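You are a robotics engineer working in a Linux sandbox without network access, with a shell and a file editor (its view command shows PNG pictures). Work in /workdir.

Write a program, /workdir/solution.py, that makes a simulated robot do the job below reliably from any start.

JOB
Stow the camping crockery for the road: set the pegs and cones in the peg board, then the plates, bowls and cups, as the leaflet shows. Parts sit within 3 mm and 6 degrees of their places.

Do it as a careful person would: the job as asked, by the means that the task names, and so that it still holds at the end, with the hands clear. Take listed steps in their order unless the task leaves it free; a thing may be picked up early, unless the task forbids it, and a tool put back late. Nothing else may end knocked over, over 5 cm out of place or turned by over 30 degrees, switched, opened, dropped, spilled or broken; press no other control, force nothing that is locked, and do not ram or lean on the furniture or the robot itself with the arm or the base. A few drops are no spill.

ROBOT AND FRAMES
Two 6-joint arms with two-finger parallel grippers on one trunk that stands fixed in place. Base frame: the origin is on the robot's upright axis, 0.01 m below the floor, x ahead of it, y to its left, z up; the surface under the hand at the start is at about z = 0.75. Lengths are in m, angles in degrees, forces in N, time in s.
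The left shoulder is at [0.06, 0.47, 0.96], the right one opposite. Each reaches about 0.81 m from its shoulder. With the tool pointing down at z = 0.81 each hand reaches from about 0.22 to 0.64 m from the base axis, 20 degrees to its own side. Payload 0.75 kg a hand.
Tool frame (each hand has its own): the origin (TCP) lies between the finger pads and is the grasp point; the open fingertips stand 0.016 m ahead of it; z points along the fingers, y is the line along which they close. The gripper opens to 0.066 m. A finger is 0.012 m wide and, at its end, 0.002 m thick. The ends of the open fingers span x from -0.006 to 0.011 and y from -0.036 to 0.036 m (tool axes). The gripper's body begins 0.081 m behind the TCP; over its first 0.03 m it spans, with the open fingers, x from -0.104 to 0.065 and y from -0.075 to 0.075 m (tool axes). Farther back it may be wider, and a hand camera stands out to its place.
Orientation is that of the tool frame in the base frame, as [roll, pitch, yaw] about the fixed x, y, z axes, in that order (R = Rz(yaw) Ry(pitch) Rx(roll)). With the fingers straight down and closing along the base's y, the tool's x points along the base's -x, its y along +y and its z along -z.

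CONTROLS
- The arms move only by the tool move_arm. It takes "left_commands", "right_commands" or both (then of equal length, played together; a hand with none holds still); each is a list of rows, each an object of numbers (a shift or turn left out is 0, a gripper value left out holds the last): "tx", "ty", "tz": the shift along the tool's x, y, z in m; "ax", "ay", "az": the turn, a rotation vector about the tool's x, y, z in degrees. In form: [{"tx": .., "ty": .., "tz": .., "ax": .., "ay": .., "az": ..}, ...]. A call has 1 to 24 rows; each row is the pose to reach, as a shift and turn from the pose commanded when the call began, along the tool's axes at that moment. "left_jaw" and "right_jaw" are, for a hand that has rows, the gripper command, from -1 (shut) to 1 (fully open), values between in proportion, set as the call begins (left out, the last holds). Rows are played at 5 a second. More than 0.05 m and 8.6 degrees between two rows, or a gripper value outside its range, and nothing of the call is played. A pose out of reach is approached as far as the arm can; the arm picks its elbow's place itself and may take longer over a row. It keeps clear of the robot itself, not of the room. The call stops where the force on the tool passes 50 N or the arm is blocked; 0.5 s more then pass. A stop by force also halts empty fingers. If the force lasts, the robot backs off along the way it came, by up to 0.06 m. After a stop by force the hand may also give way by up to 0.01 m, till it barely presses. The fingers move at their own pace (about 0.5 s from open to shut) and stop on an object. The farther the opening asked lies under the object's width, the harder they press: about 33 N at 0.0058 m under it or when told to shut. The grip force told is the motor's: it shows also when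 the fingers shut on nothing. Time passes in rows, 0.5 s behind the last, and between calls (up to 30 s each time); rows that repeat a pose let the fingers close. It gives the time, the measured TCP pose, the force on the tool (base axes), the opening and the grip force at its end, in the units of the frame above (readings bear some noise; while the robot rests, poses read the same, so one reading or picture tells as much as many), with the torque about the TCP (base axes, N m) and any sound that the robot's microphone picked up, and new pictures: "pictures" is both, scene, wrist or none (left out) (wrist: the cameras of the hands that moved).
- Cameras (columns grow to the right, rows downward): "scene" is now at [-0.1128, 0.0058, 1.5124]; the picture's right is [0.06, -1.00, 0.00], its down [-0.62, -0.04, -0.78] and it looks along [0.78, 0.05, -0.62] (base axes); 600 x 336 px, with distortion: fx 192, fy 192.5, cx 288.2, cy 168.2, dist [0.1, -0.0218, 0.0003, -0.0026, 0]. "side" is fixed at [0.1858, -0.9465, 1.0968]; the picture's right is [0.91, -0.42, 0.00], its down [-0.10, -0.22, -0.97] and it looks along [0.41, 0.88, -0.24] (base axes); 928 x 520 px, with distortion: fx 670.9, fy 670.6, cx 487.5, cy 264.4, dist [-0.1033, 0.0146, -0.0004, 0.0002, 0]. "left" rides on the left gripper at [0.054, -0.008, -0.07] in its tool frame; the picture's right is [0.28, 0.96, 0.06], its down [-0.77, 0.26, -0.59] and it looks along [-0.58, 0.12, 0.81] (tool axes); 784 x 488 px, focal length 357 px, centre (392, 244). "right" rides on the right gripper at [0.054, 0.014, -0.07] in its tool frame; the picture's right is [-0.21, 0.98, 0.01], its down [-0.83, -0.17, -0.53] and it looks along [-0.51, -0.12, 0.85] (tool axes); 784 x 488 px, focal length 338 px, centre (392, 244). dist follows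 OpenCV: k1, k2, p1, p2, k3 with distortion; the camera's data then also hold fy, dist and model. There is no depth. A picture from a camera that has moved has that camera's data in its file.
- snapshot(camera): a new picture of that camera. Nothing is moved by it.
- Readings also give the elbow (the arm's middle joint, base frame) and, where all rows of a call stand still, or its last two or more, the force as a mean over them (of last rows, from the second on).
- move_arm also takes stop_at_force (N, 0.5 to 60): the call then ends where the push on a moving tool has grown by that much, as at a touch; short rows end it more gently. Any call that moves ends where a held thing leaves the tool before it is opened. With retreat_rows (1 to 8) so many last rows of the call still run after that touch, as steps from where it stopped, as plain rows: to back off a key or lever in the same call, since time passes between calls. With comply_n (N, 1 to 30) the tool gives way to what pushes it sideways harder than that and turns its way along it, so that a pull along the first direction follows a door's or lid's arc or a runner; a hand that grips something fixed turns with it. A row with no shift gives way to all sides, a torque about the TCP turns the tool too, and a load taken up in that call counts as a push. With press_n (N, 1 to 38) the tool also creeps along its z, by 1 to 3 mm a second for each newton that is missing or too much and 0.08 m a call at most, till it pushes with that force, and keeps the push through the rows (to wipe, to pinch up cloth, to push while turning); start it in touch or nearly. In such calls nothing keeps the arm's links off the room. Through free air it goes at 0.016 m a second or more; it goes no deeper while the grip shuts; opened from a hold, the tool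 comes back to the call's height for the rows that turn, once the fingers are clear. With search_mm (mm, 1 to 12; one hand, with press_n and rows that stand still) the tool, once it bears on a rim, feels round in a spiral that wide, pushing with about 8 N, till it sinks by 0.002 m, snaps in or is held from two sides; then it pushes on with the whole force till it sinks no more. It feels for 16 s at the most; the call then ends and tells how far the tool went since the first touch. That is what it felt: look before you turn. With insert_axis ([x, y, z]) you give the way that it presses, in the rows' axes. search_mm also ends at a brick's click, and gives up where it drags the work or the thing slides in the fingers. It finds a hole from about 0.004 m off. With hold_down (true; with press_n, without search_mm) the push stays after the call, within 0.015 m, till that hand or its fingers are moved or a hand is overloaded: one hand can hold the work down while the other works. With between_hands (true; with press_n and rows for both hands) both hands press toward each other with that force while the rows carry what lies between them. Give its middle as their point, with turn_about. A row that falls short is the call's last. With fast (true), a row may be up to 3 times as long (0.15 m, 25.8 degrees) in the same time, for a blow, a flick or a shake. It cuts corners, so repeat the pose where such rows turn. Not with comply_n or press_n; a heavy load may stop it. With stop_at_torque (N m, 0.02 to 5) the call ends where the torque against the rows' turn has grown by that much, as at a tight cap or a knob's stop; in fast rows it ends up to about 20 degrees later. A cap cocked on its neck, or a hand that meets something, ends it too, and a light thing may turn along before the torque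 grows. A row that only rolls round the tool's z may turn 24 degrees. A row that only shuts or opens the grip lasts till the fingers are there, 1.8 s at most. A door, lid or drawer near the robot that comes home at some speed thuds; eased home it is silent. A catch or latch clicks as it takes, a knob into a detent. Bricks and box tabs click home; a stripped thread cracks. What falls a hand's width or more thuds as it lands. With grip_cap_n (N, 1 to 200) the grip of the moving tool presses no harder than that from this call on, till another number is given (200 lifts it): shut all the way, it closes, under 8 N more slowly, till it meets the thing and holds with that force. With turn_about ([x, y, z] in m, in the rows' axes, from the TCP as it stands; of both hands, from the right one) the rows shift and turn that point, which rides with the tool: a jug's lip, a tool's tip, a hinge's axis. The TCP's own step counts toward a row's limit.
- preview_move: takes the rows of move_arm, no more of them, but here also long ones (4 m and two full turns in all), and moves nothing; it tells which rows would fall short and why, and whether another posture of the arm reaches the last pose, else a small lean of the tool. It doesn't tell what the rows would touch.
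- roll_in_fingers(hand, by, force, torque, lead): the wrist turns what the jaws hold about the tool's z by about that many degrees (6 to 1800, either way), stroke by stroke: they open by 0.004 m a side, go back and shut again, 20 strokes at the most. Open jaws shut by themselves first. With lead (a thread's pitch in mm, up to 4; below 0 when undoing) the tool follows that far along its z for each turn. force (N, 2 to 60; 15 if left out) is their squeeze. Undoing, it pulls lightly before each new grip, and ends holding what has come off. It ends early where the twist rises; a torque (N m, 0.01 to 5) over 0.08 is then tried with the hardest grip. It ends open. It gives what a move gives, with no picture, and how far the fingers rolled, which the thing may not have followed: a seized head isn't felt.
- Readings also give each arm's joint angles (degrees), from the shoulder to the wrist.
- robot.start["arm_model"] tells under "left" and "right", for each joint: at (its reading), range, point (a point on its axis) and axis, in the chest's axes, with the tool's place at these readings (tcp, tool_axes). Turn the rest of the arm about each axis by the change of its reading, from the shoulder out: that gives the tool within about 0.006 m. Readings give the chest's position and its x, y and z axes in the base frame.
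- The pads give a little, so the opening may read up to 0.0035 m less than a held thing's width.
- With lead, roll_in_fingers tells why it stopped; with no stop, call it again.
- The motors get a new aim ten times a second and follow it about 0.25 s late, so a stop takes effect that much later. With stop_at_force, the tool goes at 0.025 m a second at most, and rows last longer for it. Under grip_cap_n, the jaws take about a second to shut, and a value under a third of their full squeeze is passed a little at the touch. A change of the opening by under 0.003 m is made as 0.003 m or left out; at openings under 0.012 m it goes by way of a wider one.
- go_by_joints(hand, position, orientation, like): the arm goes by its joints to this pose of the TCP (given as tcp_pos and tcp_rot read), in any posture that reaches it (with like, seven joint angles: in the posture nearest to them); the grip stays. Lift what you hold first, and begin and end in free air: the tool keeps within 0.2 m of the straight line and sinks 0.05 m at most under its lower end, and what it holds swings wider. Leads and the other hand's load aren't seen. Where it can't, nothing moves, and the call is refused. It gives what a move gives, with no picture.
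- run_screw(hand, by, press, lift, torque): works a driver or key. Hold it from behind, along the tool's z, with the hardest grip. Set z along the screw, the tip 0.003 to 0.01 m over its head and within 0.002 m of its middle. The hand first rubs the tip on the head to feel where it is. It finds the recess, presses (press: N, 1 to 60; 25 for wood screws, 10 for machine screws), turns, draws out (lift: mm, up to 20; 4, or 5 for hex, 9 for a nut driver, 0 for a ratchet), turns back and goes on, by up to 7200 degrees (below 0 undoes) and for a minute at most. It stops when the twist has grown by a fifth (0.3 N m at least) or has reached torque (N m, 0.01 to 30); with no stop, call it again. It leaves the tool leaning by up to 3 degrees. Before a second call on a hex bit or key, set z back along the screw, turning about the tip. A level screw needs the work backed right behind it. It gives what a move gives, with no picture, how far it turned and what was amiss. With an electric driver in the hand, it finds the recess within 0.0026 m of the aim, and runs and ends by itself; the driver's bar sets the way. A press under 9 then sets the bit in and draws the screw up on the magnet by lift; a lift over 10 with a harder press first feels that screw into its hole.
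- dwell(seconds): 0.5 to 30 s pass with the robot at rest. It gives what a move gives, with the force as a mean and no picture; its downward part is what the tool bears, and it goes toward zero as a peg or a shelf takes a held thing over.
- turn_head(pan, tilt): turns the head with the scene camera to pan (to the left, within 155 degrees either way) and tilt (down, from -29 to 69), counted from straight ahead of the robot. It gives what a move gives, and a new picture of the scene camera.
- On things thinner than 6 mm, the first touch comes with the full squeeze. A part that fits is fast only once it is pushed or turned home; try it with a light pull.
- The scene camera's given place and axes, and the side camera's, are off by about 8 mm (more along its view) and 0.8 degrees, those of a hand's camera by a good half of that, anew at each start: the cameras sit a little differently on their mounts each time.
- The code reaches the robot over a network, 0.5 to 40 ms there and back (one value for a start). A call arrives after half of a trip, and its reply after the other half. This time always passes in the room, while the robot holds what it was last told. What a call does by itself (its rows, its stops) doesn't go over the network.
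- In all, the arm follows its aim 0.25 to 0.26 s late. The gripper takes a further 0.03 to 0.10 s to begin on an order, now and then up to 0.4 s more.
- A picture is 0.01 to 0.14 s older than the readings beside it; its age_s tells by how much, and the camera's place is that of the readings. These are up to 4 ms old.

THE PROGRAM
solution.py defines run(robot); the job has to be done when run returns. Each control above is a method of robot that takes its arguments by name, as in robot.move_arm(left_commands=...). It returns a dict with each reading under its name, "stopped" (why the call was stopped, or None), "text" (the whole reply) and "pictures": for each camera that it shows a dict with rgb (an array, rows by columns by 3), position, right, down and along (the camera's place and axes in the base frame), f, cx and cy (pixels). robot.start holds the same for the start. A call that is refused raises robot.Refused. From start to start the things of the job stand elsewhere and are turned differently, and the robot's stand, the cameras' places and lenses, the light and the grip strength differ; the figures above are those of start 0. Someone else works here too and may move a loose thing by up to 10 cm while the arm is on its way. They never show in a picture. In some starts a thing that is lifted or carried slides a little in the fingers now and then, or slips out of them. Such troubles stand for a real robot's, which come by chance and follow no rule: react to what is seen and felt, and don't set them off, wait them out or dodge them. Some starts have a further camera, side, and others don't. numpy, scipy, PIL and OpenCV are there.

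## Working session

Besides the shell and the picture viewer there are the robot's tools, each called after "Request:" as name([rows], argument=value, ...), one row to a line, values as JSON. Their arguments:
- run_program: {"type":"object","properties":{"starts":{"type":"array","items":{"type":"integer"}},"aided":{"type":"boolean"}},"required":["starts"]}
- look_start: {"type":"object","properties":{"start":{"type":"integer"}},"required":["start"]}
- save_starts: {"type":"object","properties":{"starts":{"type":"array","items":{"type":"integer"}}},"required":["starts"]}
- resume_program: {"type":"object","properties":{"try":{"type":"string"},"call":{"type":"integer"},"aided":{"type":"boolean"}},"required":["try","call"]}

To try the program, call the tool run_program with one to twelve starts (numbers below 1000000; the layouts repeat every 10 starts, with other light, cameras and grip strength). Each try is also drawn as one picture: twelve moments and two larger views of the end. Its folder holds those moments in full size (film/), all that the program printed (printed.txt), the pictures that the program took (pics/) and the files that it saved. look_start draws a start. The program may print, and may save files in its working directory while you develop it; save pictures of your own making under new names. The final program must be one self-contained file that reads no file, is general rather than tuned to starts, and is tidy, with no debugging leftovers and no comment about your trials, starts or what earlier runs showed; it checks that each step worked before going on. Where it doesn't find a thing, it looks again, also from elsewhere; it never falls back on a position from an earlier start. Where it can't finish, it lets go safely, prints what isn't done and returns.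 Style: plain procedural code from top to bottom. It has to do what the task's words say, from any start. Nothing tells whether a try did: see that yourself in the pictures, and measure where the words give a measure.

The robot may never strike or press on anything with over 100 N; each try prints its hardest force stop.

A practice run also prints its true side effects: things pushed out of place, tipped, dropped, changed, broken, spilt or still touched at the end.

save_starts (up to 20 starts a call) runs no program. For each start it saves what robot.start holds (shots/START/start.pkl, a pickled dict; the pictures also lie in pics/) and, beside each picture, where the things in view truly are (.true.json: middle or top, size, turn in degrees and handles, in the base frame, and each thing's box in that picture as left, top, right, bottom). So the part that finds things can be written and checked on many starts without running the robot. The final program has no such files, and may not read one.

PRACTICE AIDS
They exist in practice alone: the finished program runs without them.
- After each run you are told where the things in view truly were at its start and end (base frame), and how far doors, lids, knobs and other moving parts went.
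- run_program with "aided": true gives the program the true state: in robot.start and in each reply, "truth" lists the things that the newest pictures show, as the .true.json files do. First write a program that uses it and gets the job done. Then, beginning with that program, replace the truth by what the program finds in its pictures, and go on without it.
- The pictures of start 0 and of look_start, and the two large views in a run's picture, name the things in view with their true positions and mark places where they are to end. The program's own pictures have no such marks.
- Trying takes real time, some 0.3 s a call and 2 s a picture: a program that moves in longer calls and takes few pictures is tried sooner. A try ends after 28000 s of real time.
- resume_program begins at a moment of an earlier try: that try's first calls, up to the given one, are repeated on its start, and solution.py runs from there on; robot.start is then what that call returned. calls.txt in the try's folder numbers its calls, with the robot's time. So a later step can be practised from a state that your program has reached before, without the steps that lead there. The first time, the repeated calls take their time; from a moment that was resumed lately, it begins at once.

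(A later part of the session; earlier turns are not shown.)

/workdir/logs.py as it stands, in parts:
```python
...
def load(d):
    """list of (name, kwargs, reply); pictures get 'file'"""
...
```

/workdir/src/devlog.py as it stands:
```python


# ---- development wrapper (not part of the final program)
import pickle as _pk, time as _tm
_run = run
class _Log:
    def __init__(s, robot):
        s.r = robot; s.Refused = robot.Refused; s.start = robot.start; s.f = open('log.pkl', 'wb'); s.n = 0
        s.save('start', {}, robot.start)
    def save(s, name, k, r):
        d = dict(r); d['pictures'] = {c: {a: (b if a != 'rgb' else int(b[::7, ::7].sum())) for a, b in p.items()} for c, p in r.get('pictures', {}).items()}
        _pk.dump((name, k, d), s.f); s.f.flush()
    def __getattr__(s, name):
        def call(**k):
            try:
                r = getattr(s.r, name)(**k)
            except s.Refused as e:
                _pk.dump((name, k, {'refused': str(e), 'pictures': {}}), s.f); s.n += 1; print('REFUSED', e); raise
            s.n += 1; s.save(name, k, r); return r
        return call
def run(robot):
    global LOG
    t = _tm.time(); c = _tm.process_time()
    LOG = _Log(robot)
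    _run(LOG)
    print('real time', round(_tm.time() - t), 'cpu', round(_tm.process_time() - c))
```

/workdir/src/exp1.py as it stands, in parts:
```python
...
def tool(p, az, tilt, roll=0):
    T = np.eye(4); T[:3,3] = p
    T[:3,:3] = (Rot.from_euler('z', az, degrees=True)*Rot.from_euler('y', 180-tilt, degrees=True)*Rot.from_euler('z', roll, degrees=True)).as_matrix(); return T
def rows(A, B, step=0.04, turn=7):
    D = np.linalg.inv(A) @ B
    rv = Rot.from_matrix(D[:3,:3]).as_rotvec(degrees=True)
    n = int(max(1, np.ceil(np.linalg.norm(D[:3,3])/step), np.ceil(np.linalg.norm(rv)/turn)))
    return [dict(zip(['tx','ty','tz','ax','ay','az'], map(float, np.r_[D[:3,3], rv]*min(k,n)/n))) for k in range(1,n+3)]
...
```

View /workdir/v/a.png

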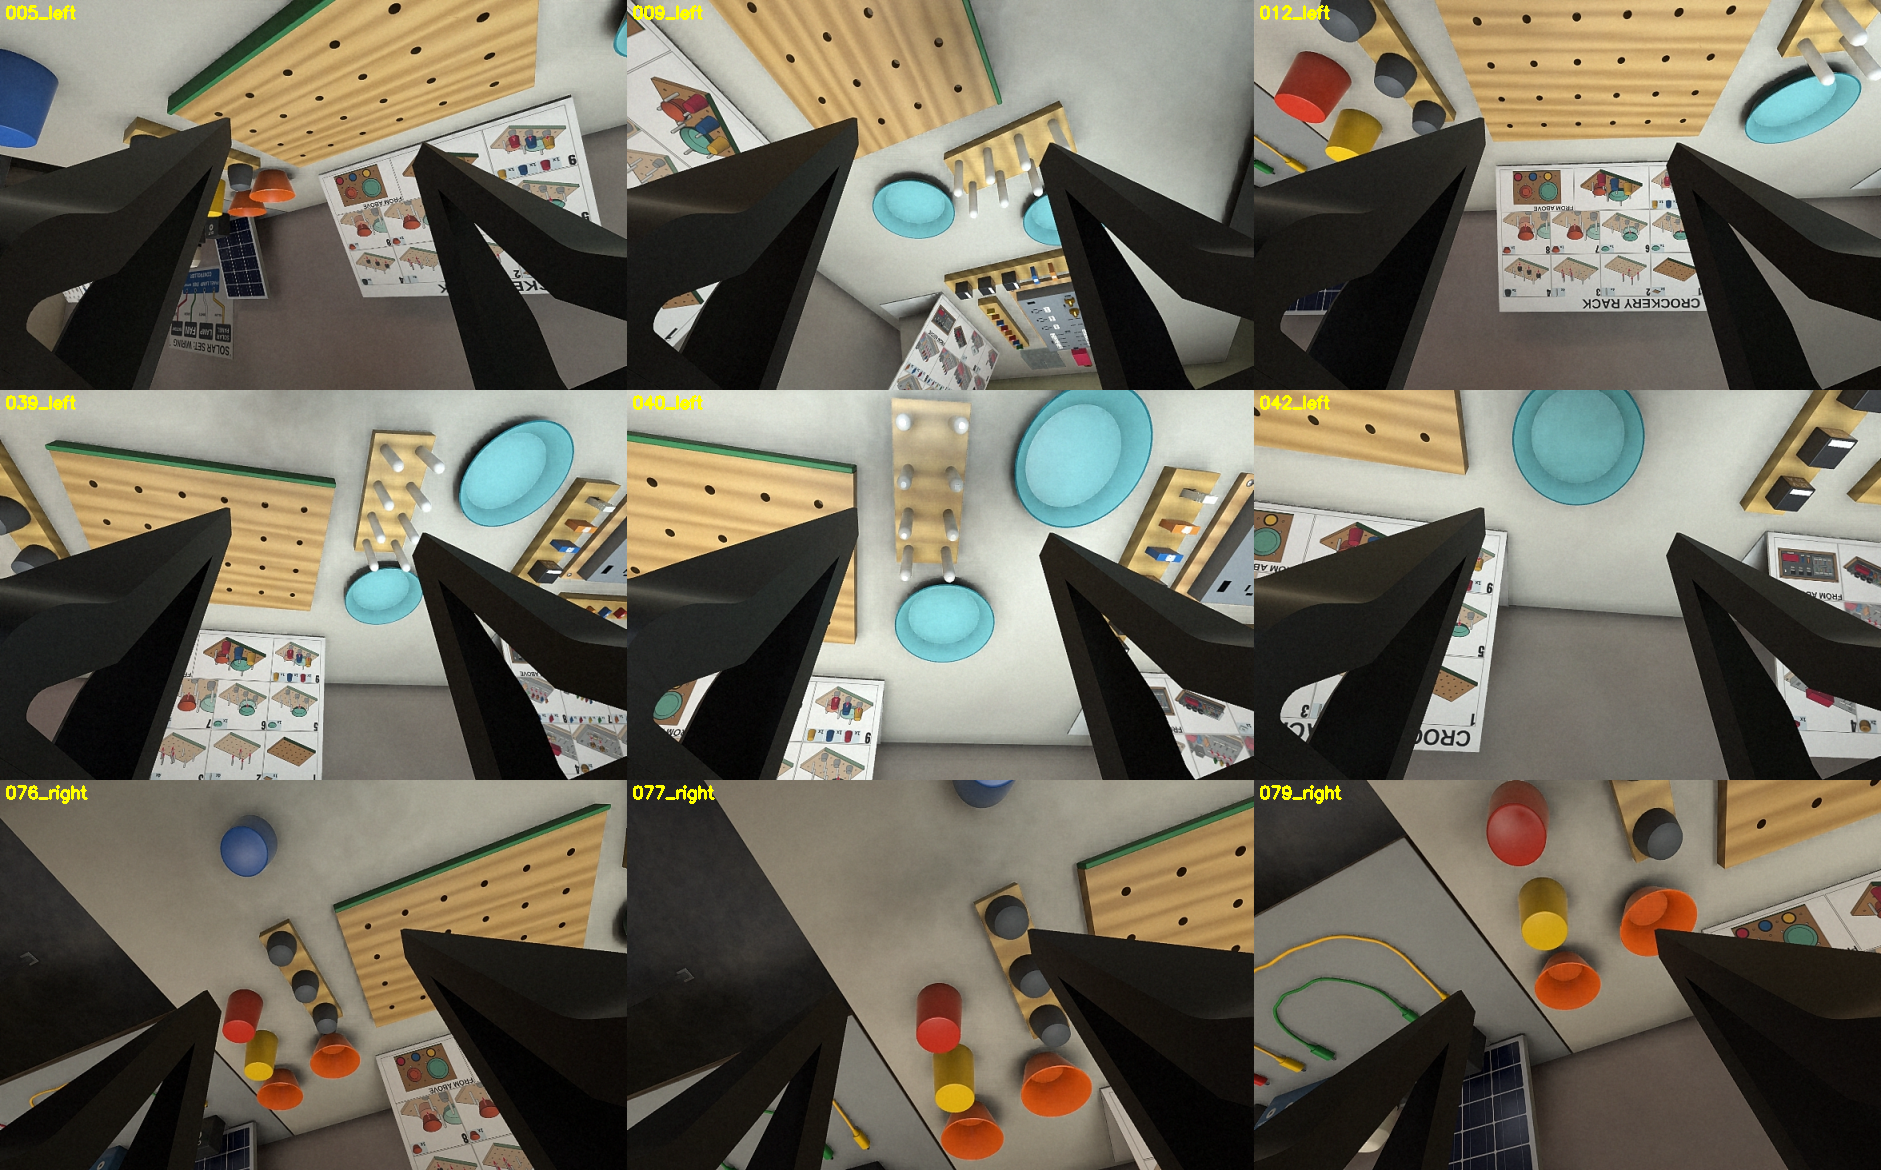

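```bash
cd /workdir; cat > an1.py <<'EOF'
import numpy as np, cv2, logs, pickle, sys
from scipy.spatial.transform import Rotation as Rot
from scipy.optimize import least_squares
np.set_printoptions(suppress=True, precision=2, linewidth=160)
def pose(r, h):
    T = np.eye(4); T[:3,3] = r[h+'_tcp_pos']; T[:3,:3] = Rot.from_euler('xyz', r[h+'_tcp_rot'], degrees=True).as_matrix(); return T
def camT(p):
    T=np.eye(4); T[:3,:3]=Rot.from_matrix(np.c_[p['right'],p['down'],p['along']]).as_matrix(); T[:3,3]=p['position']; return T
def proj(p,T,X):
    Y=(X-T[:3,3])@T[:3,:3]; return Y[...,:2]/np.maximum(Y[...,2:],1e-3)*p['f']+[p['cx']-0.5,p['cy']-0.5]
def onplane(p,T,uv,z):
    d=np.c_[(uv-[p['cx']-0.5,p['cy']-0.5])/p['f'],np.ones(len(uv))]@T[:3,:3].T
    return T[:3,3]+d*((z-T[2,3])/d[:,2:])
def se3(x):
    T=np.eye(4); T[:3,3]=x[:3]; T[:3,:3]=Rot.from_rotvec(x[3:6]).as_matrix(); return T
def blobs(p):
    rgb=p['rgb']; g=cv2.GaussianBlur(rgb[:,:,0].astype(np.float32),(0,0),0.7)
    bg=cv2.morphologyEx(g,cv2.MORPH_CLOSE,np.ones((31,31)))
    m=(g<0.6*bg).astype(np.uint8)
    cs,_=cv2.findContours(m,cv2.RETR_LIST,cv2.CHAIN_APPROX_NONE)
    out=[]
    for c in cs:
        if len(c)<8 or len(c)>150: continue
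        x,y,w,h=cv2.boundingRect(c)
        if x<3 or y<3 or x+w>781 or y+h>485: continue
        ring=rgb[y-3:y+h+3,x-3:x+w+3].astype(float); ring=np.r_[ring[0],ring[-1],ring[:,0],ring[:,-1]]
        if np.mean((ring[:,0]>1.2*ring[:,2])&(ring[:,1]>0.5*ring[:,0])&(ring[:,0]>70))<0.95: continue
        hull=cv2.convexHull(c); M=cv2.moments(hull)
        if M['m00']<4 or cv2.contourArea(c)<0.85*M['m00']: continue
        sub=np.clip((0.8-g[y-2:y+h+2,x-2:x+w+2]/np.median(ring[:,0]))/0.4,0,1); yy,xx=np.mgrid[y-2:y+h+2,x-2:x+w+2]
        out.append([(sub*xx).sum()/sub.sum(),(sub*yy).sum()/sub.sum(),sub.sum()])
    return np.array(out).reshape(-1,3)
TR={0:(0.483,-0.034,0.75,0.357,0),3:(0.551,0.032,0.749,0.325,1),5:(0.516,0.014,0.747,0.368,3),6:(0.553,-0.026,0.740,0.332,2)}
if __name__=='__main__':
  data={}
  for s,(bx,by,tz,L,yaw) in TR.items():
    sc=L/0.35; pitch=0.055*sc; z=tz+0.02*sc
    G=np.array([[(r-1.5)*pitch+0.003,(2.5-c)*pitch,0] for r in range(4) for c in range(6)])@Rot.from_euler('z',yaw,degrees=True).as_matrix().T+[bx,by,z]
    for n,k,r in logs.load(f'runs/004_start{s}'):
        for h in ('left','right'):
            if h not in r['pictures']: continue
            p=logs.pic(r['pictures'][h]); T=camT(p); b=blobs(p)
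            if len(b)<7: continue
            X=onplane(p,T,b[:,:2],z)
            best=None
            near=np.argsort(np.linalg.norm(X-T[:3,3],axis=1))[:3]
            for i in near:
                for g in G:
                    sh=g-X[i]
                    if np.linalg.norm(sh)>0.035: continue
                    T2=T.copy(); T2[:3,3]+=sh
                    for thr in (0.01,0.012,0.012,0.008,0.004):
                        Y=onplane(p,T2,b[:,:2],z); D=np.linalg.norm(Y[:,None]-G,axis=2); j=D.argmin(1); ok=D.min(1)<thr
                        if ok.sum()<4: break
                        f=least_squares(lambda x:np.r_[(proj(p,T@se3(x),G[j[ok]])-b[ok,:2]).ravel(),x[:3]*10,x[3:]*2],np.zeros(6)); T2=T@se3(f.x)
                    else:
                        sco=ok.sum()-np.linalg.norm(f.x[:3])*20
                        if best is None or sco>best[0]: best=(sco,T2,j[ok],b[ok],np.sqrt(np.mean(f.fun[:-6]**2)))
            if best is None or len(best[2])<7: continue
            M=np.linalg.inv(pose(r,h))@T
            Tt=best[1]@np.linalg.inv(M); P=pose(r,h)
            if s in (0,3): print(s,h[0],len(best[2]),round(best[4],2),(Tt[:3,3]-P[:3,3])*1000,Rot.from_matrix(P[:3,:3].T@Tt[:3,:3]).as_rotvec(degrees=True),r[h+'_joint angles'])
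            data.setdefault((s,h),[]).append(dict(p=r['pictures'][h],r=r,idx=best[2],uv=best[3],T=best[1],M=M))
  pickle.dump(data,open('cal.pkl','wb'))
EOF
python3 an1.py
```

```text
0 l 17 0.15 [ 0.67 -5.93 -2.96] [ 2.51 -0.54  1.84] [53.6, 24.7, 0.0, 60.6, 0.0, 95.8, 53.4]
0 r 16 0.06 [-2.72 -2.23 -0.92] [-0.07  0.01 -3.27] [51.0, 11.4, 0.0, 84.3, 0.1, 85.3, 50.8]
0 l 21 0.07 [ -0.73 -11.7    4.28] [ 1.46 -1.35  1.34] [53.9, 13.7, 0.0, 105.6, -21.6, 31.4, 23.0]
0 l 14 0.11 [ 0.9  -9.03 -0.14] [ 1.01 -1.7   1.71] [41.3, 35.5, 0.0, 52.4, 2.7, 80.9, 1.7]
0 l 20 0.07 [  1.11 -10.03   2.78] [ 2.22 -0.57  1.42] [59.3, 20.3, 0.0, 89.5, -20.2, 51.2, 48.7]
0 l 14 0.11 [ 1.79 -9.63  1.3 ] [ 1.03 -1.6   1.62] [42.1, 34.4, 0.0, 64.5, 1.9, 65.2, 4.6]
0 l 18 0.08 [ 2.15 -7.91  1.4 ] [ 2.31 -0.51  1.67] [60.0, 37.3, 0.0, 44.6, -15.4, 85.9, 48.1]
0 l 14 0.11 [ 0.99 -9.92  0.39] [ 1.19 -1.59  1.63] [44.6, 41.5, 0.0, 56.3, -2.3, 69.1, 6.9]
0 l 13 0.15 [ 1.02 -2.81  1.78] [1.87 1.8  1.47] [61.3, 22.9, 0.0, 80.6, -22.7, 58.4, 123.2]
0 l 18 0.08 [ 1.3  -9.52  2.77] [ 0.68 -1.67  1.57] [41.1, 15.5, 0.0, 80.8, 5.6, 62.3, -4.6]
0 l 18 0.05 [ 1.83 -8.79  2.28] [ 2.38 -0.33  1.56] [66.6, 25.3, 0.0, 64.6, -25.9, 76.4, 52.7]
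0 l 19 0.09 [ 1.88 -8.23  1.23] [ 2.39 -0.3   1.63] [64.7, 35.2, 0.0, 50.0, -19.0, 85.7, 53.7]
0 l 10 0.13 [ 1.61 -4.18  2.  ] [ 2.61 -0.21  1.63] [45.3, 10.4, 0.0, 84.9, -1.9, 58.5, 74.2]
0 l 18 0.18 [-1.46 -8.54 -3.91] [ 0.63 -1.86  1.92] [41.5, 37.2, 0.0, 45.4, 0.6, 101.4, -8.9]
0 l 18 0.17 [ 0.16 -8.3  -1.87] [ 1.38 -1.74  1.76] [46.1, 37.1, 0.0, 44.6, 0.1, 94.5, 11.7]
0 l 18 0.21 [-1.09 -9.3  -2.57] [ 0.89 -1.85  1.85] [45.5, 41.7, 0.0, 45.3, 0.5, 91.1, -2.7]
0 l 8 0.1 [ 0.65 -1.75 -4.24] [2.63 0.67 1.85] [45.8, 44.2, 0.0, 44.8, 1.8, 95.3, 90.1]
0 l 17 0.07 [ 2.18 -9.25  2.63] [ 1.91 -0.95  1.51] [52.6, 15.4, 0.0, 85.8, -12.7, 58.9, 34.7]
0 l 16 0.13 [ 0.12 -9.15 -1.14] [ 0.97 -1.75  1.75] [42.8, 39.9, 0.0, 44.5, 1.4, 87.2, -0.3]
0 l 17 0.24 [ 0.59 -8.03 -3.1 ] [ 1.79 -1.46  1.83] [46.6, 43.5, 0.0, 45.7, 1.1, 91.8, 21.8]
0 l 9 0.12 [ 0.28 -2.49 -2.53] [2.86 0.46 1.78] [46.9, 34.3, 0.0, 53.6, -4.1, 82.2, 92.5]
0 l 17 0.09 [ 2.04 -8.3   0.57] [ 2.12 -0.8   1.63] [52.4, 35.8, 0.0, 56.5, -6.1, 75.5, 41.6]
0 l 17 0.17 [ 0.65 -8.35 -1.16] [ 1.41 -1.67  1.72] [46.0, 39.0, 0.0, 45.3, -2.9, 88.9, 11.5]
0 l 19 0.1 [ -0.53 -10.15   1.51] [ 0.58 -1.79  1.59] [46.0, 18.8, 0.0, 72.3, 0.9, 70.9, -8.9]
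0 l 18 0.14 [-5.84 -9.52 -2.57] [-1.03 -1.36  1.78] [45.7, 45.6, 0.0, 45.6, -0.5, 85.1, -55.7]
0 l 16 0.14 [ 2.1  -5.53 -2.85] [ 2.36 -0.65  1.83] [46.6, 16.6, 0.0, 70.6, 0.3, 93.1, 46.5]
0 r 19 0.08 [-0.39 -3.29 -1.17] [-0.29 -0.25 -3.02] [45.2, 34.6, 0.0, 66.8, 1.8, 62.7, 8.6]
0 r 22 0.1 [-0.3  -3.75 -0.82] [-0.47 -0.64 -3.48] [46.0, 36.6, 0.0, 44.6, 0.2, 98.9, -18.3]
0 r 21 0.1 [-0.81 -3.51 -1.12] [-0.55 -0.69 -3.44] [41.2, 34.6, 0.0, 44.6, 2.5, 92.6, -9.6]
0 r 19 0.1 [ 0.82 -4.4  -1.81] [-0.34 -0.92 -3.47] [51.1, 34.4, 0.0, 44.1, -5.5, 92.9, -39.5]
0 r 21 0.09 [-0.56 -3.64 -1.26] [-0.43 -0.3  -3.22] [48.1, 34.1, 0.0, 60.8, -1.3, 75.7, 6.4]
0 r 20 0.14 [-0.12 -3.8  -0.98] [-0.55 -0.83 -3.39] [40.7, 33.9, 0.0, 50.2, 2.4, 90.6, -23.7]
0 r 22 0.11 [-2.96 -2.91 -2.01] [-0.24 -0.37 -3.56] [50.5, 32.6, 0.0, 45.3, -5.2, 97.9, 41.0]
0 r 22 0.13 [-1.81 -1.85 -1.61] [ 0.04 -0.2  -2.97] [45.1, 20.3, 0.0, 86.2, 3.3, 54.5, 60.9]
0 r 18 0.07 [-0.26 -3.58 -1.44] [-0.28 -0.1  -3.18] [49.8, 40.6, 0.0, 56.2, -6.3, 70.5, 18.9]
0 r 21 0.07 [-0.77 -3.1  -1.74] [-0.4  -0.42 -3.11] [42.8, 18.0, 0.0, 75.0, 3.2, 69.0, -2.1]
0 r 18 0.11 [-0.42 -3.27 -0.47] [-0.45 -0.3  -3.25] [42.8, 46.5, 0.0, 45.9, 1.0, 82.6, 5.3]
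0 r 14 0.07 [ 2.45 -4.25 -1.09] [-0.36 -0.76 -3.03] [49.6, 38.6, 0.0, 65.9, -6.0, 58.3, -52.1]
0 r 20 0.15 [ 0.56 -4.04 -0.9 ] [-0.49 -0.79 -3.44] [44.2, 39.9, 0.0, 45.0, 0.3, 94.0, -28.6]
0 r 20 0.22 [-1.39 -3.21 -0.53] [-0.43 -0.25 -3.4 ] [45.2, 45.2, 0.0, 44.6, 1.9, 92.4, 27.4]
0 r 18 0.05 [ 0.47 -2.74 -0.94] [-0.24 -0.73 -2.83] [27.0, 7.9, 0.0, 95.1, 23.5, 52.4, -40.2]
0 r 12 0.16 [-1.59  1.76 -1.31] [ 0.43 -0.66 -3.38] [47.7, 42.5, 0.0, 44.8, 0.1, 93.1, 116.1]
0 r 16 0.09 [-0.96 -2.57 -0.99] [-0.19 -0.06 -3.31] [46.9, 46.7, 0.0, 43.8, -3.0, 83.5, 37.3]
0 r 22 0.09 [-1.24 -2.74 -1.83] [-0.05  0.03 -3.51] [57.8, 39.6, 0.0, 44.9, -10.1, 90.5, 44.3]
0 r 22 0.17 [-1.89 -2.71 -0.98] [-0.26 -0.22 -3.42] [47.8, 41.5, 0.0, 45.1, -2.6, 90.8, 41.6]
0 r 16 0.16 [ 0.51 -1.14 -2.65] [ 0.75 -0.58 -3.27] [60.1, 38.9, 0.0, 64.6, -26.6, 63.7, 137.8]
0 r 21 0.19 [-1.6  -2.07 -1.78] [ 0.03 -0.13 -3.42] [53.8, 43.3, 0.0, 44.5, -7.2, 84.9, 56.6]
0 r 14 0.05 [ 1.22 -3.82 -0.75] [-0.38 -0.56 -2.97] [43.4, 35.9, 0.0, 68.1, 6.5, 58.5, -31.0]
0 r 19 0.07 [-0.22 -3.99 -1.21] [-0.25 -0.24 -2.9 ] [42.1, 30.8, 0.0, 79.6, 0.0, 51.1, 10.0]
0 r 19 0.14 [-1.68 -2.01 -1.27] [ 0.16 -0.26 -2.85] [44.2, 17.2, 0.0, 97.5, 0.1, 43.4, 70.5]
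0 r 20 0.08 [-3.13 -1.73 -1.29] [-0.21 -0.05 -3.37] [46.6, 15.6, 0.0, 71.1, 0.2, 93.2, 46.9]
0 r 13 0.06 [-2.52 -1.38  0.64] [-0.51 -0.1  -3.29] [26.5, 17.1, 0.0, 82.2, 4.8, 89.0, 26.2]
3 l 15 0.05 [-1.14 -1.38 -0.58] [-0.31  0.17 -0.76] [60.3, 14.0, 0.0, 69.7, 0.0, 97.2, 60.1]
3 r 12 0.05 [ 0.65  1.96 -4.51] [-1.05 -1.21  0.52] [53.5, 23.3, 0.0, 68.1, 0.0, 89.6, 53.1]
3 l 22 0.07 [ 0.42  1.09 -0.86] [-0.4   0.36 -0.88] [53.9, 13.2, 0.0, 106.4, -21.4, 31.4, 22.9]
3 l 19 0.09 [-0.16  0.52 -0.28] [-0.01  0.12 -0.85] [41.3, 35.8, 0.0, 51.7, 2.7, 81.3, 1.7]
3 l 22 0.07 [ 0.39  0.51 -1.29] [-0.46  0.25 -0.79] [59.5, 20.7, 0.0, 89.3, -20.3, 51.5, 49.1]
3 l 11 0.08 [-3.   -1.46 -1.38] [-0.   -0.3  -0.75] [45.1, 36.1, 0.0, 45.2, -2.9, 94.0, 101.2]
3 l 19 0.07 [ 0.32  0.85 -0.31] [-0.02  0.19 -0.9 ] [42.1, 34.6, 0.0, 63.6, 1.8, 65.9, 4.5]
3 l 24 0.05 [ 0.3  -0.45 -2.  ] [-0.38  0.22 -0.63] [60.0, 37.7, 0.0, 43.3, -15.5, 86.7, 47.8]
3 l 19 0.05 [ 0.7   1.07 -0.2 ] [-0.05  0.26 -0.88] [45.0, 42.2, 0.0, 55.1, -2.3, 69.9, 7.3]
3 l 17 0.06 [-0.42 -0.23 -2.18] [-0.35 -0.35 -0.74] [61.3, 23.3, 0.0, 80.0, -22.9, 58.6, 123.3]
3 l 20 0.06 [ 0.35 -0.42 -0.38] [-0.02  0.23 -0.93] [41.1, 15.4, 0.0, 80.6, 5.4, 62.3, -4.5]
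3 l 20 0.05 [ 0.12 -0.35 -2.05] [-0.5   0.27 -0.57] [66.6, 25.9, 0.0, 64.0, -25.8, 76.6, 52.9]
3 l 24 0.06 [ 0.04 -0.49 -2.07] [-0.45  0.15 -0.6 ] [64.7, 35.3, 0.0, 49.8, -18.7, 85.8, 53.6]
3 l 17 0.11 [-2.12 -1.21 -1.33] [-0.21 -0.23 -0.83] [45.5, 10.4, 0.0, 85.1, -1.7, 58.5, 74.4]
3 l 22 0.15 [-0.92 -0.16 -0.27] [-0.01  0.04 -0.86] [41.3, 37.5, 0.0, 44.9, 0.9, 101.6, -9.1]
3 l 22 0.12 [-0.81 -0.44 -0.93] [-0.13  0.07 -0.8 ] [46.1, 37.5, 0.0, 44.0, 0.3, 94.9, 11.7]
3 l 21 0.15 [ 0.03  0.24 -0.64] [-0.03  0.13 -0.85] [45.4, 42.5, 0.0, 44.1, 0.5, 92.0, -2.7]
3 l 10 0.09 [-1.16 -0.12 -0.71] [-0.14 -0.02 -0.85] [45.9, 44.3, 0.0, 43.8, 1.8, 95.6, 90.1]
3 l 22 0.05 [-0.22  0.33 -0.8 ] [-0.29  0.24 -0.83] [52.7, 15.5, 0.0, 85.8, -12.6, 58.8, 34.9]
3 l 20 0.1 [-0.09  0.28 -0.61] [-0.02  0.13 -0.83] [43.2, 39.1, 0.0, 46.2, 1.5, 86.0, -0.2]
3 l 19 0.11 [-0.08  0.47 -0.39] [-0.05  0.22 -0.86] [46.8, 43.8, 0.0, 45.2, 1.3, 92.8, 21.9]
3 l 15 0.11 [-1.91 -1.04 -1.5 ] [-0.16 -0.24 -0.8 ] [46.8, 34.9, 0.0, 52.9, -3.9, 82.7, 92.2]
3 l 22 0.07 [ 0.1   0.49 -1.  ] [-0.24  0.22 -0.81] [52.4, 36.2, 0.0, 56.1, -6.1, 76.2, 41.3]
3 l 21 0.09 [-0.03  0.17 -0.93] [-0.05  0.15 -0.78] [46.0, 39.4, 0.0, 44.7, -3.1, 89.1, 11.3]
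3 l 20 0.07 [ 0.03 -0.56 -0.75] [-0.    0.22 -0.84] [45.9, 18.9, 0.0, 72.3, 1.4, 71.1, -9.1]
3 l 13 0.13 [ 1.23  0.55 -0.74] [ 0.12 -0.02 -0.85] [45.8, 45.6, 0.0, 45.7, -0.5, 85.3, -55.6]
3 l 14 0.11 [-1.49 -1.24 -0.46] [-0.09  0.17 -0.84] [46.6, 16.9, 0.0, 70.3, 0.2, 93.3, 46.4]
3 r 20 0.07 [ 0.99  4.68 -2.6 ] [-0.25 -1.28  0.29] [45.9, 34.1, 0.0, 67.5, 1.6, 62.4, 9.4]
3 r 24 0.06 [ 0.12  3.04 -4.38] [ 0.56 -1.04  0.63] [46.0, 35.7, 0.0, 46.4, 0.1, 97.7, -18.2]
3 r 23 0.09 [ 0.91  3.55 -3.81] [ 0.33 -1.2   0.55] [41.2, 33.8, 0.0, 45.2, 2.5, 92.0, -9.5]
3 r 24 0.1 [-0.27  3.92 -3.76] [ 0.92 -0.75  0.6 ] [51.0, 33.7, 0.0, 45.0, -5.4, 92.4, -39.5]
3 r 20 0.06 [ 0.77  4.07 -3.39] [-0.07 -1.34  0.4 ] [48.3, 33.5, 0.0, 61.9, -1.3, 75.1, 6.5]
3 r 22 0.09 [ 0.52  3.6  -4.16] [ 0.64 -0.95  0.53] [40.6, 33.7, 0.0, 50.3, 2.4, 90.3, -24.1]
3 r 20 0.08 [ 0.84  2.33 -4.13] [-0.85 -1.41  0.64] [50.6, 32.3, 0.0, 46.0, -5.4, 97.6, 41.0]
3 r 19 0.08 [ 1.97  3.43 -2.67] [-1.28 -0.84  0.22] [45.0, 20.2, 0.0, 86.1, 3.3, 54.7, 60.6]
3 r 20 0.06 [ 1.01  4.25 -2.78] [-0.42 -1.37  0.38] [49.8, 40.4, 0.0, 56.1, -6.3, 70.8, 18.9]
3 r 23 0.07 [ 1.75  4.09 -2.45] [ 0.05 -1.26  0.34] [43.1, 17.5, 0.0, 75.8, 3.0, 68.4, -1.8]
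3 r 19 0.07 [ 0.56  3.72 -3.82] [ 0.04 -1.29  0.44] [42.9, 46.4, 0.0, 46.0, 1.1, 82.3, 5.4]
3 r 19 0.06 [-0.26  5.48 -2.49] [ 0.85 -0.6   0.25] [49.6, 38.6, 0.0, 65.8, -5.9, 58.5, -52.2]
3 r 24 0.09 [-0.16  3.59 -4.54] [ 0.78 -0.89  0.57] [44.3, 39.9, 0.0, 45.0, 0.2, 93.6, -28.6]
3 r 14 0.07 [ 0.06  2.99 -4.76] [-0.37 -1.37  0.58] [45.4, 45.6, 0.0, 44.1, 2.1, 93.0, 27.2]
3 r 23 0.07 [ 2.75  4.14 -2.13] [ 0.55 -0.61  0.21] [27.1, 7.8, 0.0, 95.0, 23.7, 52.4, -40.2]
3 r 8 0.07 [-1.21  1.51 -4.97] [-1.89 -0.08  0.54] [47.6, 42.1, 0.0, 45.5, 0.2, 92.3, 116.0]
3 r 18 0.06 [ 0.81  3.03 -3.57] [-0.8  -1.37  0.46] [46.9, 46.9, 0.0, 44.3, -3.1, 83.0, 37.2]
3 r 20 0.05 [ 1.17  2.79 -2.62] [-0.97 -1.27  0.58] [57.3, 39.2, 0.0, 45.0, -9.6, 90.2, 43.8]
3 r 19 0.08 [ 0.43  2.72 -4.3 ] [-0.83 -1.38  0.53] [47.8, 41.9, 0.0, 44.5, -2.4, 90.9, 41.5]
3 r 14 0.05 [ 0.5   2.82 -1.54] [-1.53  0.9   0.41] [60.1, 38.7, 0.0, 64.7, -26.5, 63.8, 137.7]
3 r 20 0.05 [ 0.65  2.69 -3.01] [-1.23 -1.11  0.51] [54.1, 43.0, 0.0, 45.0, -7.5, 84.7, 56.8]
3 r 23 0.06 [ 0.56  5.21 -2.42] [ 0.51 -0.82  0.27] [43.3, 35.7, 0.0, 68.5, 6.7, 58.3, -31.2]
3 r 17 0.09 [ 1.72  4.84 -2.24] [-0.31 -1.26  0.18] [41.9, 30.6, 0.0, 79.5, 0.1, 51.5, 9.9]
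3 r 16 0.06 [ 2.19  3.54 -2.03] [-1.48 -0.54  0.14] [44.3, 17.1, 0.0, 97.4, -0.4, 43.7, 71.1]
3 r 13 0.07 [ 1.3   1.61 -4.65] [-0.89 -1.24  0.58] [47.1, 15.1, 0.0, 71.1, 0.3, 93.5, 47.3]/workdir/an1.py:31: RuntimeWarning: invalid value encountered in scalar divide
  out.append([(sub*xx).sum()/sub.sum(),(sub*yy).sum()/sub.sum(),sub.sum()])
```

```bash
cd /workdir; cat > an2.py <<'EOF'
from an1 import *
data=pickle.load(open('cal.pkl','rb'))
def chain(m,q):
    T=np.eye(4); T[2,3]=0.96; ax=[];pt=[]
    for i in range(7):
        a=np.array(m['axis'][i]); o=np.array(m['point'][i])
        if i==2: continue
        a=a/np.linalg.norm(a)
        ax.append(T[:3,:3]@a); pt.append(T[:3,:3]@o+T[:3,3])
        R=cv2.Rodrigues(a*np.radians(q[i]-m['at'][i]))[0]; S=np.eye(4); S[:3,:3]=R; S[:3,3]=o-R@o; T=T@S
    E=np.eye(4); E[:3,:3]=np.array(m['tool_axes']).T; E[:3,3]=m['tcp']
    return T@E,np.array(ax),np.array(pt)
def grav(ax,pt,tcp):
    ms=[(1,(pt[1]+pt[2])/2,0.79),(2,pt[2]*0.6+pt[4]*0.4,0.32),(3,pt[3]*.5+pt[4]*.5,0.41),(4,pt[4]*0.8+tcp*0.2,0.115),(5,pt[4]*0.45+tcp*0.55,0.6)]
    t=np.zeros(6)
    for j,c,m in ms:
        for i in range(j+1): t[i]+=ax[i]@np.cross(c-pt[i],[0,0,-9.81*m])
    return t
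for s,(bx,by,tz,L,yaw) in TR.items():
    am=logs.load(f'runs/004_start{s}')[0][2]['arm_model']
    obs=[]
    for hi,h in enumerate(('left','right')):
        for d in data[s,h]:
            F,ax,pt=chain(am[h],d['r'][h+'_joint angles']); P=pose(d['r'],h)
            d.update(hi=hi,ax=ax,pt=pt,tau=grav(ax,pt,P[:3,3]),C=camT(d['p']),fk=(F[:3,3]-P[:3,3])*1000); obs.append(d)
    print('fk err',np.abs([d['fk'] for d in obs]).max(0), 'M spread',np.std([d['M'][:3,3]*1000 for d in obs if d['hi']==0],0),np.std([Rot.from_matrix(d['M'][:3,:3]).as_rotvec(degrees=True) for d in obs if d['hi']==0],0))
    sc=L/0.35
    def grid(b): return np.array([[(r-1.5)*b[4],(2.5-c)*b[4],0] for r in range(4) for c in range(6)])@Rot.from_euler('z',b[3]).as_matrix().T+b[:3]
    def cam(d,x):
        dq=x[:6]+x[12:18]*d['tau']; T=np.eye(4)
        for a,o,t in zip(d['ax'],d['pt'],dq):
            R=cv2.Rodrigues(a*t)[0]; S=np.eye(4); S[:3,:3]=R; S[:3,3]=o-R@o; T=T@S
        return T@d['C']@se3(x[6:12])
    def pr(d,T,X,x):
        Y=(X-T[:3,3])@T[:3,:3]; u=Y[:,:2]/Y[:,2:]; u=u*(1+x[19]*(u**2).sum(1,keepdims=True))
        return u*d['p']['f']*(1+x[18])+[391.5+x[20],243.5+x[21]]
    sig=np.r_[[0.01,0.01,0.01,0.04,0.04,0.04],[0.004]*3,[0.01]*3,[1e-6,0.01,0.01,0.03,0.03,1e-6],0.02,0.02,3,3]
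    def res(x):
        G=grid(x[:5]); X=x[5:].reshape(2,-1)
        return np.concatenate([(pr(d,cam(d,X[d['hi']]),G[d['idx']],X[d['hi']])-d['uv'][:,:2]).ravel() for d in obs]+[(X/sig).ravel()])
    f=least_squares(res,np.r_[bx,by,tz+0.02*sc,np.radians(yaw),0.055*sc,np.zeros(44)],x_scale='jac')
    X=f.x[5:].reshape(2,-1); G=grid(f.x[:5])
    print(s,'rms',np.sqrt(np.mean(f.fun**2)),'board',(f.x[:3]-[bx,by,tz])*1000,np.degrees(f.x[3]),f.x[4]/sc*1000,sc)
    for x in X: print('  off',np.degrees(x[:6]),'cam',x[6:9]*1000,np.degrees(x[9:12]),'comp',np.degrees(x[12:18]),'lens%',x[18:20]*100,x[20:])
    E=[]
    for d in obs:
        T=cam(d,X[d['hi']]); g=least_squares(lambda y:(pr(d,T@se3(y),G[d['idx']],X[d['hi']])-d['uv'][:,:2]).ravel(),np.zeros(6))
        E.append(np.r_[g.x[:3]*1000,np.degrees(g.x[3:]),np.sqrt(np.mean(g.fun**2))])
    print('  per picture',np.std(E,0),np.abs(E).max(0),np.mean(E,0)[6])
EOF
python3 an2.py
```

```text
fk err [0.62 0.56 0.78] M spread [0.15 0.16 0.17] [0.04 0.04 0.03]
0 rms 0.2767093041764364 board [ 5.59 -4.96 19.81] -0.7301120084159854 54.91962635702153 1.02
  off [ 0.53 -0.43 -0.11  0.37 -1.78 -1.78] cam [-2.26  1.11  7.6 ] [ 0.23 -0.37 -0.08] comp [0.   0.02 0.01 0.24 0.08 0.  ] lens% [ 0.21 -0.18] [-0.39  1.97]
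  off [-1.01 -0.33  0.34  0.82  0.01 -3.43] cam [-1.3  -2.94 -0.4 ] [-0.57  0.09 -0.21] comp [-0.    0.01  0.06 -0.25 -0.14  0.  ] lens% [-0.03  0.06] [-0.29 -0.1 ]
  per picture [0.76 1.06 0.3  0.18 0.12 0.09 0.05] [2.38 3.4  0.76 0.59 0.45 0.3  0.26] 0.1193671414978375
fk err [0.66 0.63 0.76] M spread [0.16 0.14 0.17] [0.05 0.05 0.03]
3 rms 0.23239816379815798 board [ 4.31  3.58 15.97] 1.135443959460643 55.10559038267079 0.9285714285714287
  off [-0.55  0.26  0.31  0.4   0.08  0.41] cam [ 1.4  -0.75 -0.4 ] [ 0.15 -0.06  0.02] comp [ 0.   -0.01 -0.05 -0.06 -0.14 -0.  ] lens% [-0.11  0.27] [ 0.2 -1.8]
  off [ 0.6   0.12 -0.09 -0.63 -1.22  0.98] cam [ 0.11 -2.32  5.63] [-0.    0.25  0.22] comp [ 0.   -0.01  0.02  0.25 -0.17 -0.  ] lens% [ 0.02 -0.14] [0.21 0.54]
  per picture [1.17 0.79 0.34 0.12 0.17 0.12 0.02] [3.25 2.33 1.03 0.33 0.48 0.36 0.14] 0.07908673812204034
fk err [0.57 0.74 0.87] M spread [0.16 0.16 0.17] [0.04 0.03 0.03]
5 rms 9.923363695376837 board [-27.55  16.39  53.81] 6.7250042109682795 50.96544205620808 1.0514285714285714
  off [  1.77 -25.41  18.31   2.65  -6.81   5.49] cam [-21.47 -23.98  18.84] [-2.24  1.69  0.69] comp [ 0.    0.87  0.05 -7.41 -1.22 -0.  ] lens% [10.02 -2.12] [-19.07  36.91]
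  off [ 2.23 -0.56 -6.95  1.62  2.41 -0.59] cam [ -1.73  14.02 -15.5 ] [-1.12 -0.07 -0.23] comp [-0.    0.08  1.42 -3.98 -1.57  0.  ] lens% [3.47 0.25] [-0.68 12.65]
  per picture [18.27 12.39 11.38  2.23  2.22  1.53  0.43] [60.62 38.86 39.56  7.91  6.91  5.6   1.95] 0.5221525416217562
fk err [0.51 0.51 0.71] M spread [0.17 0.15 0.14] [0.04 0.03 0.03]
6 rms 0.22205999184677852 board [ 2.19 -0.17 17.45] 1.5175239542962478 54.92788492213342 0.9485714285714287
  off [-0.61 -0.06  0.21  1.77 -0.19  2.61] cam [-0.34  1.22  6.32] [-0.07  0.13 -0.12] comp [-0.    0.01 -0.02  0.05 -0.29 -0.  ] lens% [-0.15  0.11] [ 0.33 -1.8 ]
  off [-0.75 -0.14  0.04  1.78  0.34  0.15] cam [ 3.04 -3.65  2.02] [0.26 0.09 0.09] comp [ 0.    0.    0.03 -0.1   0.04 -0.  ] lens% [ 0.09 -0.01] [-0.02 -0.01]
  per picture [1.26 0.71 0.48 0.11 0.19 0.12 0.04] [6.7  2.32 2.5  0.36 1.02 0.6  0.21] 0.11409787149961857
```

```bash
cd /workdir; cat > an3.py <<'EOF'
from an1 import *
def chain(m,q):
    T=np.eye(4); T[2,3]=0.96; ax=[];pt=[]
    for n,i in enumerate((0,1,3,4,5,6)):
        a=np.array(m['axis'][i]); o=np.array(m['point'][i])
        a=a/np.linalg.norm(a)
        ax.append(T[:3,:3]@a); pt.append(T[:3,:3]@o+T[:3,3])
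        R=cv2.Rodrigues(a*np.radians(q[n]-m['at'][i]))[0]; S=np.eye(4); S[:3,:3]=R; S[:3,3]=o-R@o; T=T@S
    E=np.eye(4); E[:3,:3]=Rot.from_matrix(np.array(m['tool_axes']).T).as_matrix(); E[:3,3]=m['tcp']
    return T@E,np.array(ax),np.array(pt)
def ik(m,T,q):
    q=np.array(q,float)
    for _ in range(8):
        F,ax,pt=chain(m,q); J=np.r_[np.cross(ax,F[:3,3]-pt).T,ax.T]
        q+=np.degrees(np.linalg.solve(J,np.r_[T[:3,3]-F[:3,3],Rot.from_matrix(T[:3,:3]@F[:3,:3].T).as_rotvec()]))
    return q
def row(d): return se3(np.r_[[d.get(k,0) for k in ('tx','ty','tz')],np.radians([d.get(k,0) for k in ('ax','ay','az')])])
def Q(r,h): return np.array(r[h+'_joint angles'])[[0,1,3,4,5,6]]
if __name__=='__main__':
  for s,h in ((0,'left'),(3,'right')):
    L=logs.load(f'runs/004_start{s}'); m=L[0][2]['arm_model'][h]
    cmd=pose(L[0][2],h); cmd[:3,:3]=np.diag([-1,1,-1]); q0=Q(L[0][2],h)
    for n,k,r in L:
        if h+'_commands' in k:
            cmd=cmd@row(k[h+'_commands'][-1]); q=Q(r,h); qc=ik(m,cmd,q)
            print(np.round(q-q0),qc-q); q0=q
    print()
EOF
python3 an3.py
```

```text
[-73. -45.  53.   1.  -9. -73.] [ 0.22 -0.16  0.26  0.   -0.93  0.32]
[ 74.  34.  -8. -23. -56.  43.] [ 0.39  0.49 -0.1  -1.31 -1.25  1.68]
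[-13.  22. -53.  24.  50. -21.] [ 0.12 -0.11  0.55  0.07 -1.28  0.06]
[ 18. -15.  37. -23. -30.  47.] [ 0.04 -1.11  0.81 -0.82 -1.18  1.6 ]
[-15.  16. -44.  18.  43.  52.] [ 0.07 -0.56  1.17 -0.06 -1.48  0.41]
[ -3.  -2.  19.   4. -29. -96.] [-0.11 -1.14  0.87  0.03 -1.33  0.08]
[ 18.   3. -20. -17.  21.  44.] [-0.18 -0.99  1.65 -0.33 -1.69  0.88]
[-15.   4.  12.  13. -17. -41.] [ 0.27 -0.13  0.22 -0.06 -1.06  0.2 ]
[ 17. -19.  24. -20. -11. 116.] [ 0.06 -1.37  0.5  -0.79 -0.98  0.87]
[ -20.   -7.    0.   28.    4. -128.] [-0.01 -0.37  0.25 -0.06 -1.19  0.15]
[ 25.  10. -16. -32.  14.  57.] [ 0.06 -0.16  0.74 -0.51 -1.16  1.34]
[ -2.  10. -15.   7.   9.   1.] [-0.12 -0.46  0.86  0.19 -1.35  0.88]
[-19. -25.  35.  17. -27.  20.] [-0.02 -1.68  1.49  0.1  -1.72  0.37]
[ -4.  27. -40.   2.  43. -83.] [ 0.18 -0.57  1.17 -0.01 -1.51 -0.08]
[ 5. -0. -1. -0. -7. 21.] [ 0.1  -2.05  2.   -0.12 -1.92  0.4 ]
[ -1.   5.   1.   0.  -3. -14.] [-0.27 -0.08  0.74  0.   -1.27 -0.06]
[ 0.  2. -0.  1.  4. 93.] [-0.06 -0.7   1.14  0.16 -1.26  0.1 ]
[  7. -29.  41. -14. -36. -55.] [ 0.22 -1.32  1.03 -0.35 -1.51  0.69]
[-10.  24. -41.  14.  28. -35.] [ 0.07 -0.85  1.8   0.36 -2.03 -0.22]
[ 4.  4.  1. -0.  5. 22.] [ 0.1   0.06  0.16  0.21 -0.38  0.48]
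[  0.  -9.   8.  -5. -10.  71.] [ 0.17 -1.88  1.23 -0.23 -1.35  0.58]
[  6.   2.   3.  -2.  -7. -51.] [ 0.13  0.17  0.8  -0.19 -1.01  0.18]
[ -6.   3. -11.   3.  13. -30.] [ 0.07 -0.55  1.   -0.11 -1.37  0.14]
[  0. -20.  27.   4. -18. -20.] [-0.11 -1.67  1.17  0.49 -1.29 -0.31]
[ -0.  27. -27.  -1.  14. -47.] [ 0.22  0.03  0.06 -0.15 -0.75  0.09]
[  1. -29.  25.   1.   8. 102.] [ 0.13 -1.62  1.65 -0.02 -1.3   0.4 ]
[-20.   1.  11.   4.  -4. -20.] [ 0.17 -0.3   1.7   0.3  -1.55  0.18]
[ -6.   9. -17.  -8.  -9.  -6.] [-0.09 -0.75  1.48 -0.16 -1.92  0.3 ]
[-39. -46.  48.   4.   7. -40.] [-0.38 -1.06  1.46 -0.1  -0.93 -0.08]

[-73. -44.  46.   1.  -3. -72.] [-0.26 -0.29  0.34 -0.29 -0.54 -0.05]
[ 65.  54. -46.   0. -25.  28.] [-0.46  0.33 -0.61 -0.13 -0.49 -0.22]
[  0.   2. -21.  -2.  35. -28.] [ 0.08 -0.14  0.19  0.01 -0.63  0.14]
[-5. -2. -1.  2. -6.  9.] [-0.07 -2.25  2.04  0.1  -1.9   0.22]
[ 10.  -0.  -0.  -8.   0. -30.] [ 0.03 -1.25  1.67 -0.17 -1.62  0.19]
[ -3.  -0.  17.   4. -17.  46.] [-0.35 -1.    0.7   0.19 -1.17  0.34]
[ -8.   0. -12.   4.  15. -31.] [-0.16 -1.11  1.3   0.23 -1.21  0.03]
[10. -1. -4. -8.  7. 65.] [ 0.03 -1.13  0.79  0.   -1.02  0.83]
[ -6. -12.  40.   9. -43.  20.] [ 0.01 -1.24  1.01 -0.03 -1.62  0.79]
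[  5.  20. -30. -10.  16. -42.] [-0.11  0.05  0.3  -0.1  -1.06  0.12]
[ -7. -23.  20.   9.  -2. -21.] [-0.24 -1.35  0.8   0.12 -0.92 -0.25]
[ -0.  29. -30.  -2.  14.   7.] [-0.3   0.06 -0.14 -0.21 -0.41  0.38]
[  7.  -8.  20.  -7. -24. -58.] [ 0.06 -1.88  1.13 -0.2  -1.62  0.23]
[ -5.   1. -21.   6.  35.  24.] [-0.29 -0.6   1.37  0.29 -1.19  0.34]
[ 1.  6. -1.  2. -1. 56.] [ 0.04 -0.77  1.84 -0.04 -2.05  0.51]
[-18. -38.  51.  22. -41. -67.] [-0.16 -1.53  1.63  0.62 -1.61 -0.82]
[ 20.  34. -50. -24.  40. 156.] [ 0.07 -0.31  0.64  0.14 -0.92  0.47]
[ -1.   5.  -1.  -3.  -9. -79.] [-0.18 -0.7   1.48 -0.04 -1.45  0.14]
[10. -8.  1. -6.  7.  7.] [ 0.31 -2.15  1.2  -0.45 -1.18  1.11]
[-10.   3.  -0.   7.   1.  -2.] [ 0.09 -0.93  1.65  0.04 -1.52  0.2 ]
[ 12.  -3.  20. -24. -27.  96.] [ 0.07  0.29 -0.33 -0.43 -0.63  0.97]
[ -6.   4. -20.  19.  21. -81.] [-0.36 -0.39  0.87  0.06 -1.34  0.23]
[-11.  -7.  24.  14. -26. -88.] [-0.12 -1.67  0.88  0.19 -1.42  0.01]
[-1. -5. 11. -7. -7. 41.] [-0.02 -1.54  0.99 -0.36 -1.49  0.56]
[  2. -14.  18.  -0.  -8.  61.] [ 0.21 -1.03  0.92 -0.05 -1.63  0.4 ]
[  3.  -2. -26.   1.  50. -24.] [-0.31 -0.1   1.08 -0.15 -1.49 -0.24]
[-20.   2.  11.   4.  -4. -21.] [-0.11  0.09  1.45  0.34 -1.6  -0.15]
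[ -6.  10. -18.  -8.  -9.  -6.] [-0.28 -0.88  1.95 -0.17 -2.28  0.21]
[-40. -46.  48.   4.   7. -41.] [ 0.24 -0.89  1.44 -0.29 -1.04  0.75]
```

```bash
cd /workdir; python3 - <<'EOF'
s=open('src/exp1.py').read()
s=s[:s.index('def run(robot)')]+'''
np.set_printoptions(suppress=True, precision=1, linewidth=200)
def run(robot):
    r = robot.start
    cmd = {h: pose(r,h) for h in ('left','right')}
    for h in cmd: cmd[h][:3,:3]=np.diag([-1,1,-1])
    def rep(h, r, tag):
        T=cmd[h]; P=pose(r,h)
        print('%-14s'%tag, r['time_s'], 'cmd',(T[:3,3]-P0)*1000,'at', (P[:3,3]-P0)*1000, Rot.from_matrix(T[:3,:3].T@P[:3,:3]).as_rotvec(degrees=True), r[h+'_wrist_force'], np.array(r[h+'_joint angles'])[[0,1,3,4,5,6]], r['stopped'] or '')
    def go(h, T, tag='', n=0, **k):
        rr=rows(cmd[h], T)[:-2]; rr+=rr[-1:]*n
        r = robot.move_arm(**{h+'_commands': rr}, **k); cmd[h] = T; rep(h,r,tag)
        return r
    P0=np.array([0.58,0.05,0.88])
    go('right', tool([0.3,-0.55,1.05], 0, 0))
    rad=np.array([0.777,-0.63,0]); lat=np.array([0.63,0.777,0]); up=np.array([0,0,1.])
    def at(p,tag='',**k): return go('left', tool(P0+p/1000,-39,40),tag,**k)
    at(up*50,'above'); at(up*0,'down')
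    for i in range(3): at(up*0,'still')
    at(up*0,'still10',n=10); at(up*0,'still10',n=10)
    rep('left',robot.dwell(seconds=3),'dwell')
    for d in (2,4,6,8,10,15,20,25,23,21,19,17,15,10,5,0): at(up*d,'z')
    for d in (1,2,3,4,6,8,10,9,8,7,6,4,2,0): at(rad*d,'rad')
    for d in (1,2,3,4,6,8,10,9,8,7,6,4,2,0): at(lat*d,'lat')
    for d in (4,8,12,8,4,0): at(up*d,'z long',n=8)
    for d in (2,4,2,0): at(rad*d,'rad long',n=8)
    for d in (2,4,2,0): at(lat*d,'lat long',n=8)
    for i in range(3):
        at(up*40,'up'); at(up*0,'down',n=2)
    for i in range(2):
        at(up*40,'up'); r=at(up*0,'down slow',n=2,stop_at_force=30)
    print(r['text'])
    at(up*40,'up'); r=at(up*0,'down slow',n=2,stop_at_force=3)
    print(r['text'])
    at(up*0,'still')
    r=at(up*0,'press',n=4,press_n=5);  print(r['text'])
    at(up*0,'still')
    at(up*100,'up')
    go('left', tool([0.28,0.3,0.93], 0, -30),pictures='wrist')
    go('right', tool([0.28,-0.1,0.93], 30, -30),pictures='wrist')
    for j in (0.3,-0.3,-0.62,-1):
        r=robot.move_arm(left_commands=[{}]*3,right_commands=[{}]*3,left_jaw=j,right_jaw=j,pictures='wrist'); print(j,r['time_s'],r['left_finger_gap'],r['right_finger_gap'],r['left_gripper_force'])
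'''
open('src/exp2.py','w').write(s)
EOF
cat src/exp2.py src/devlog.py > solution.py
```

```text
(no output)
```

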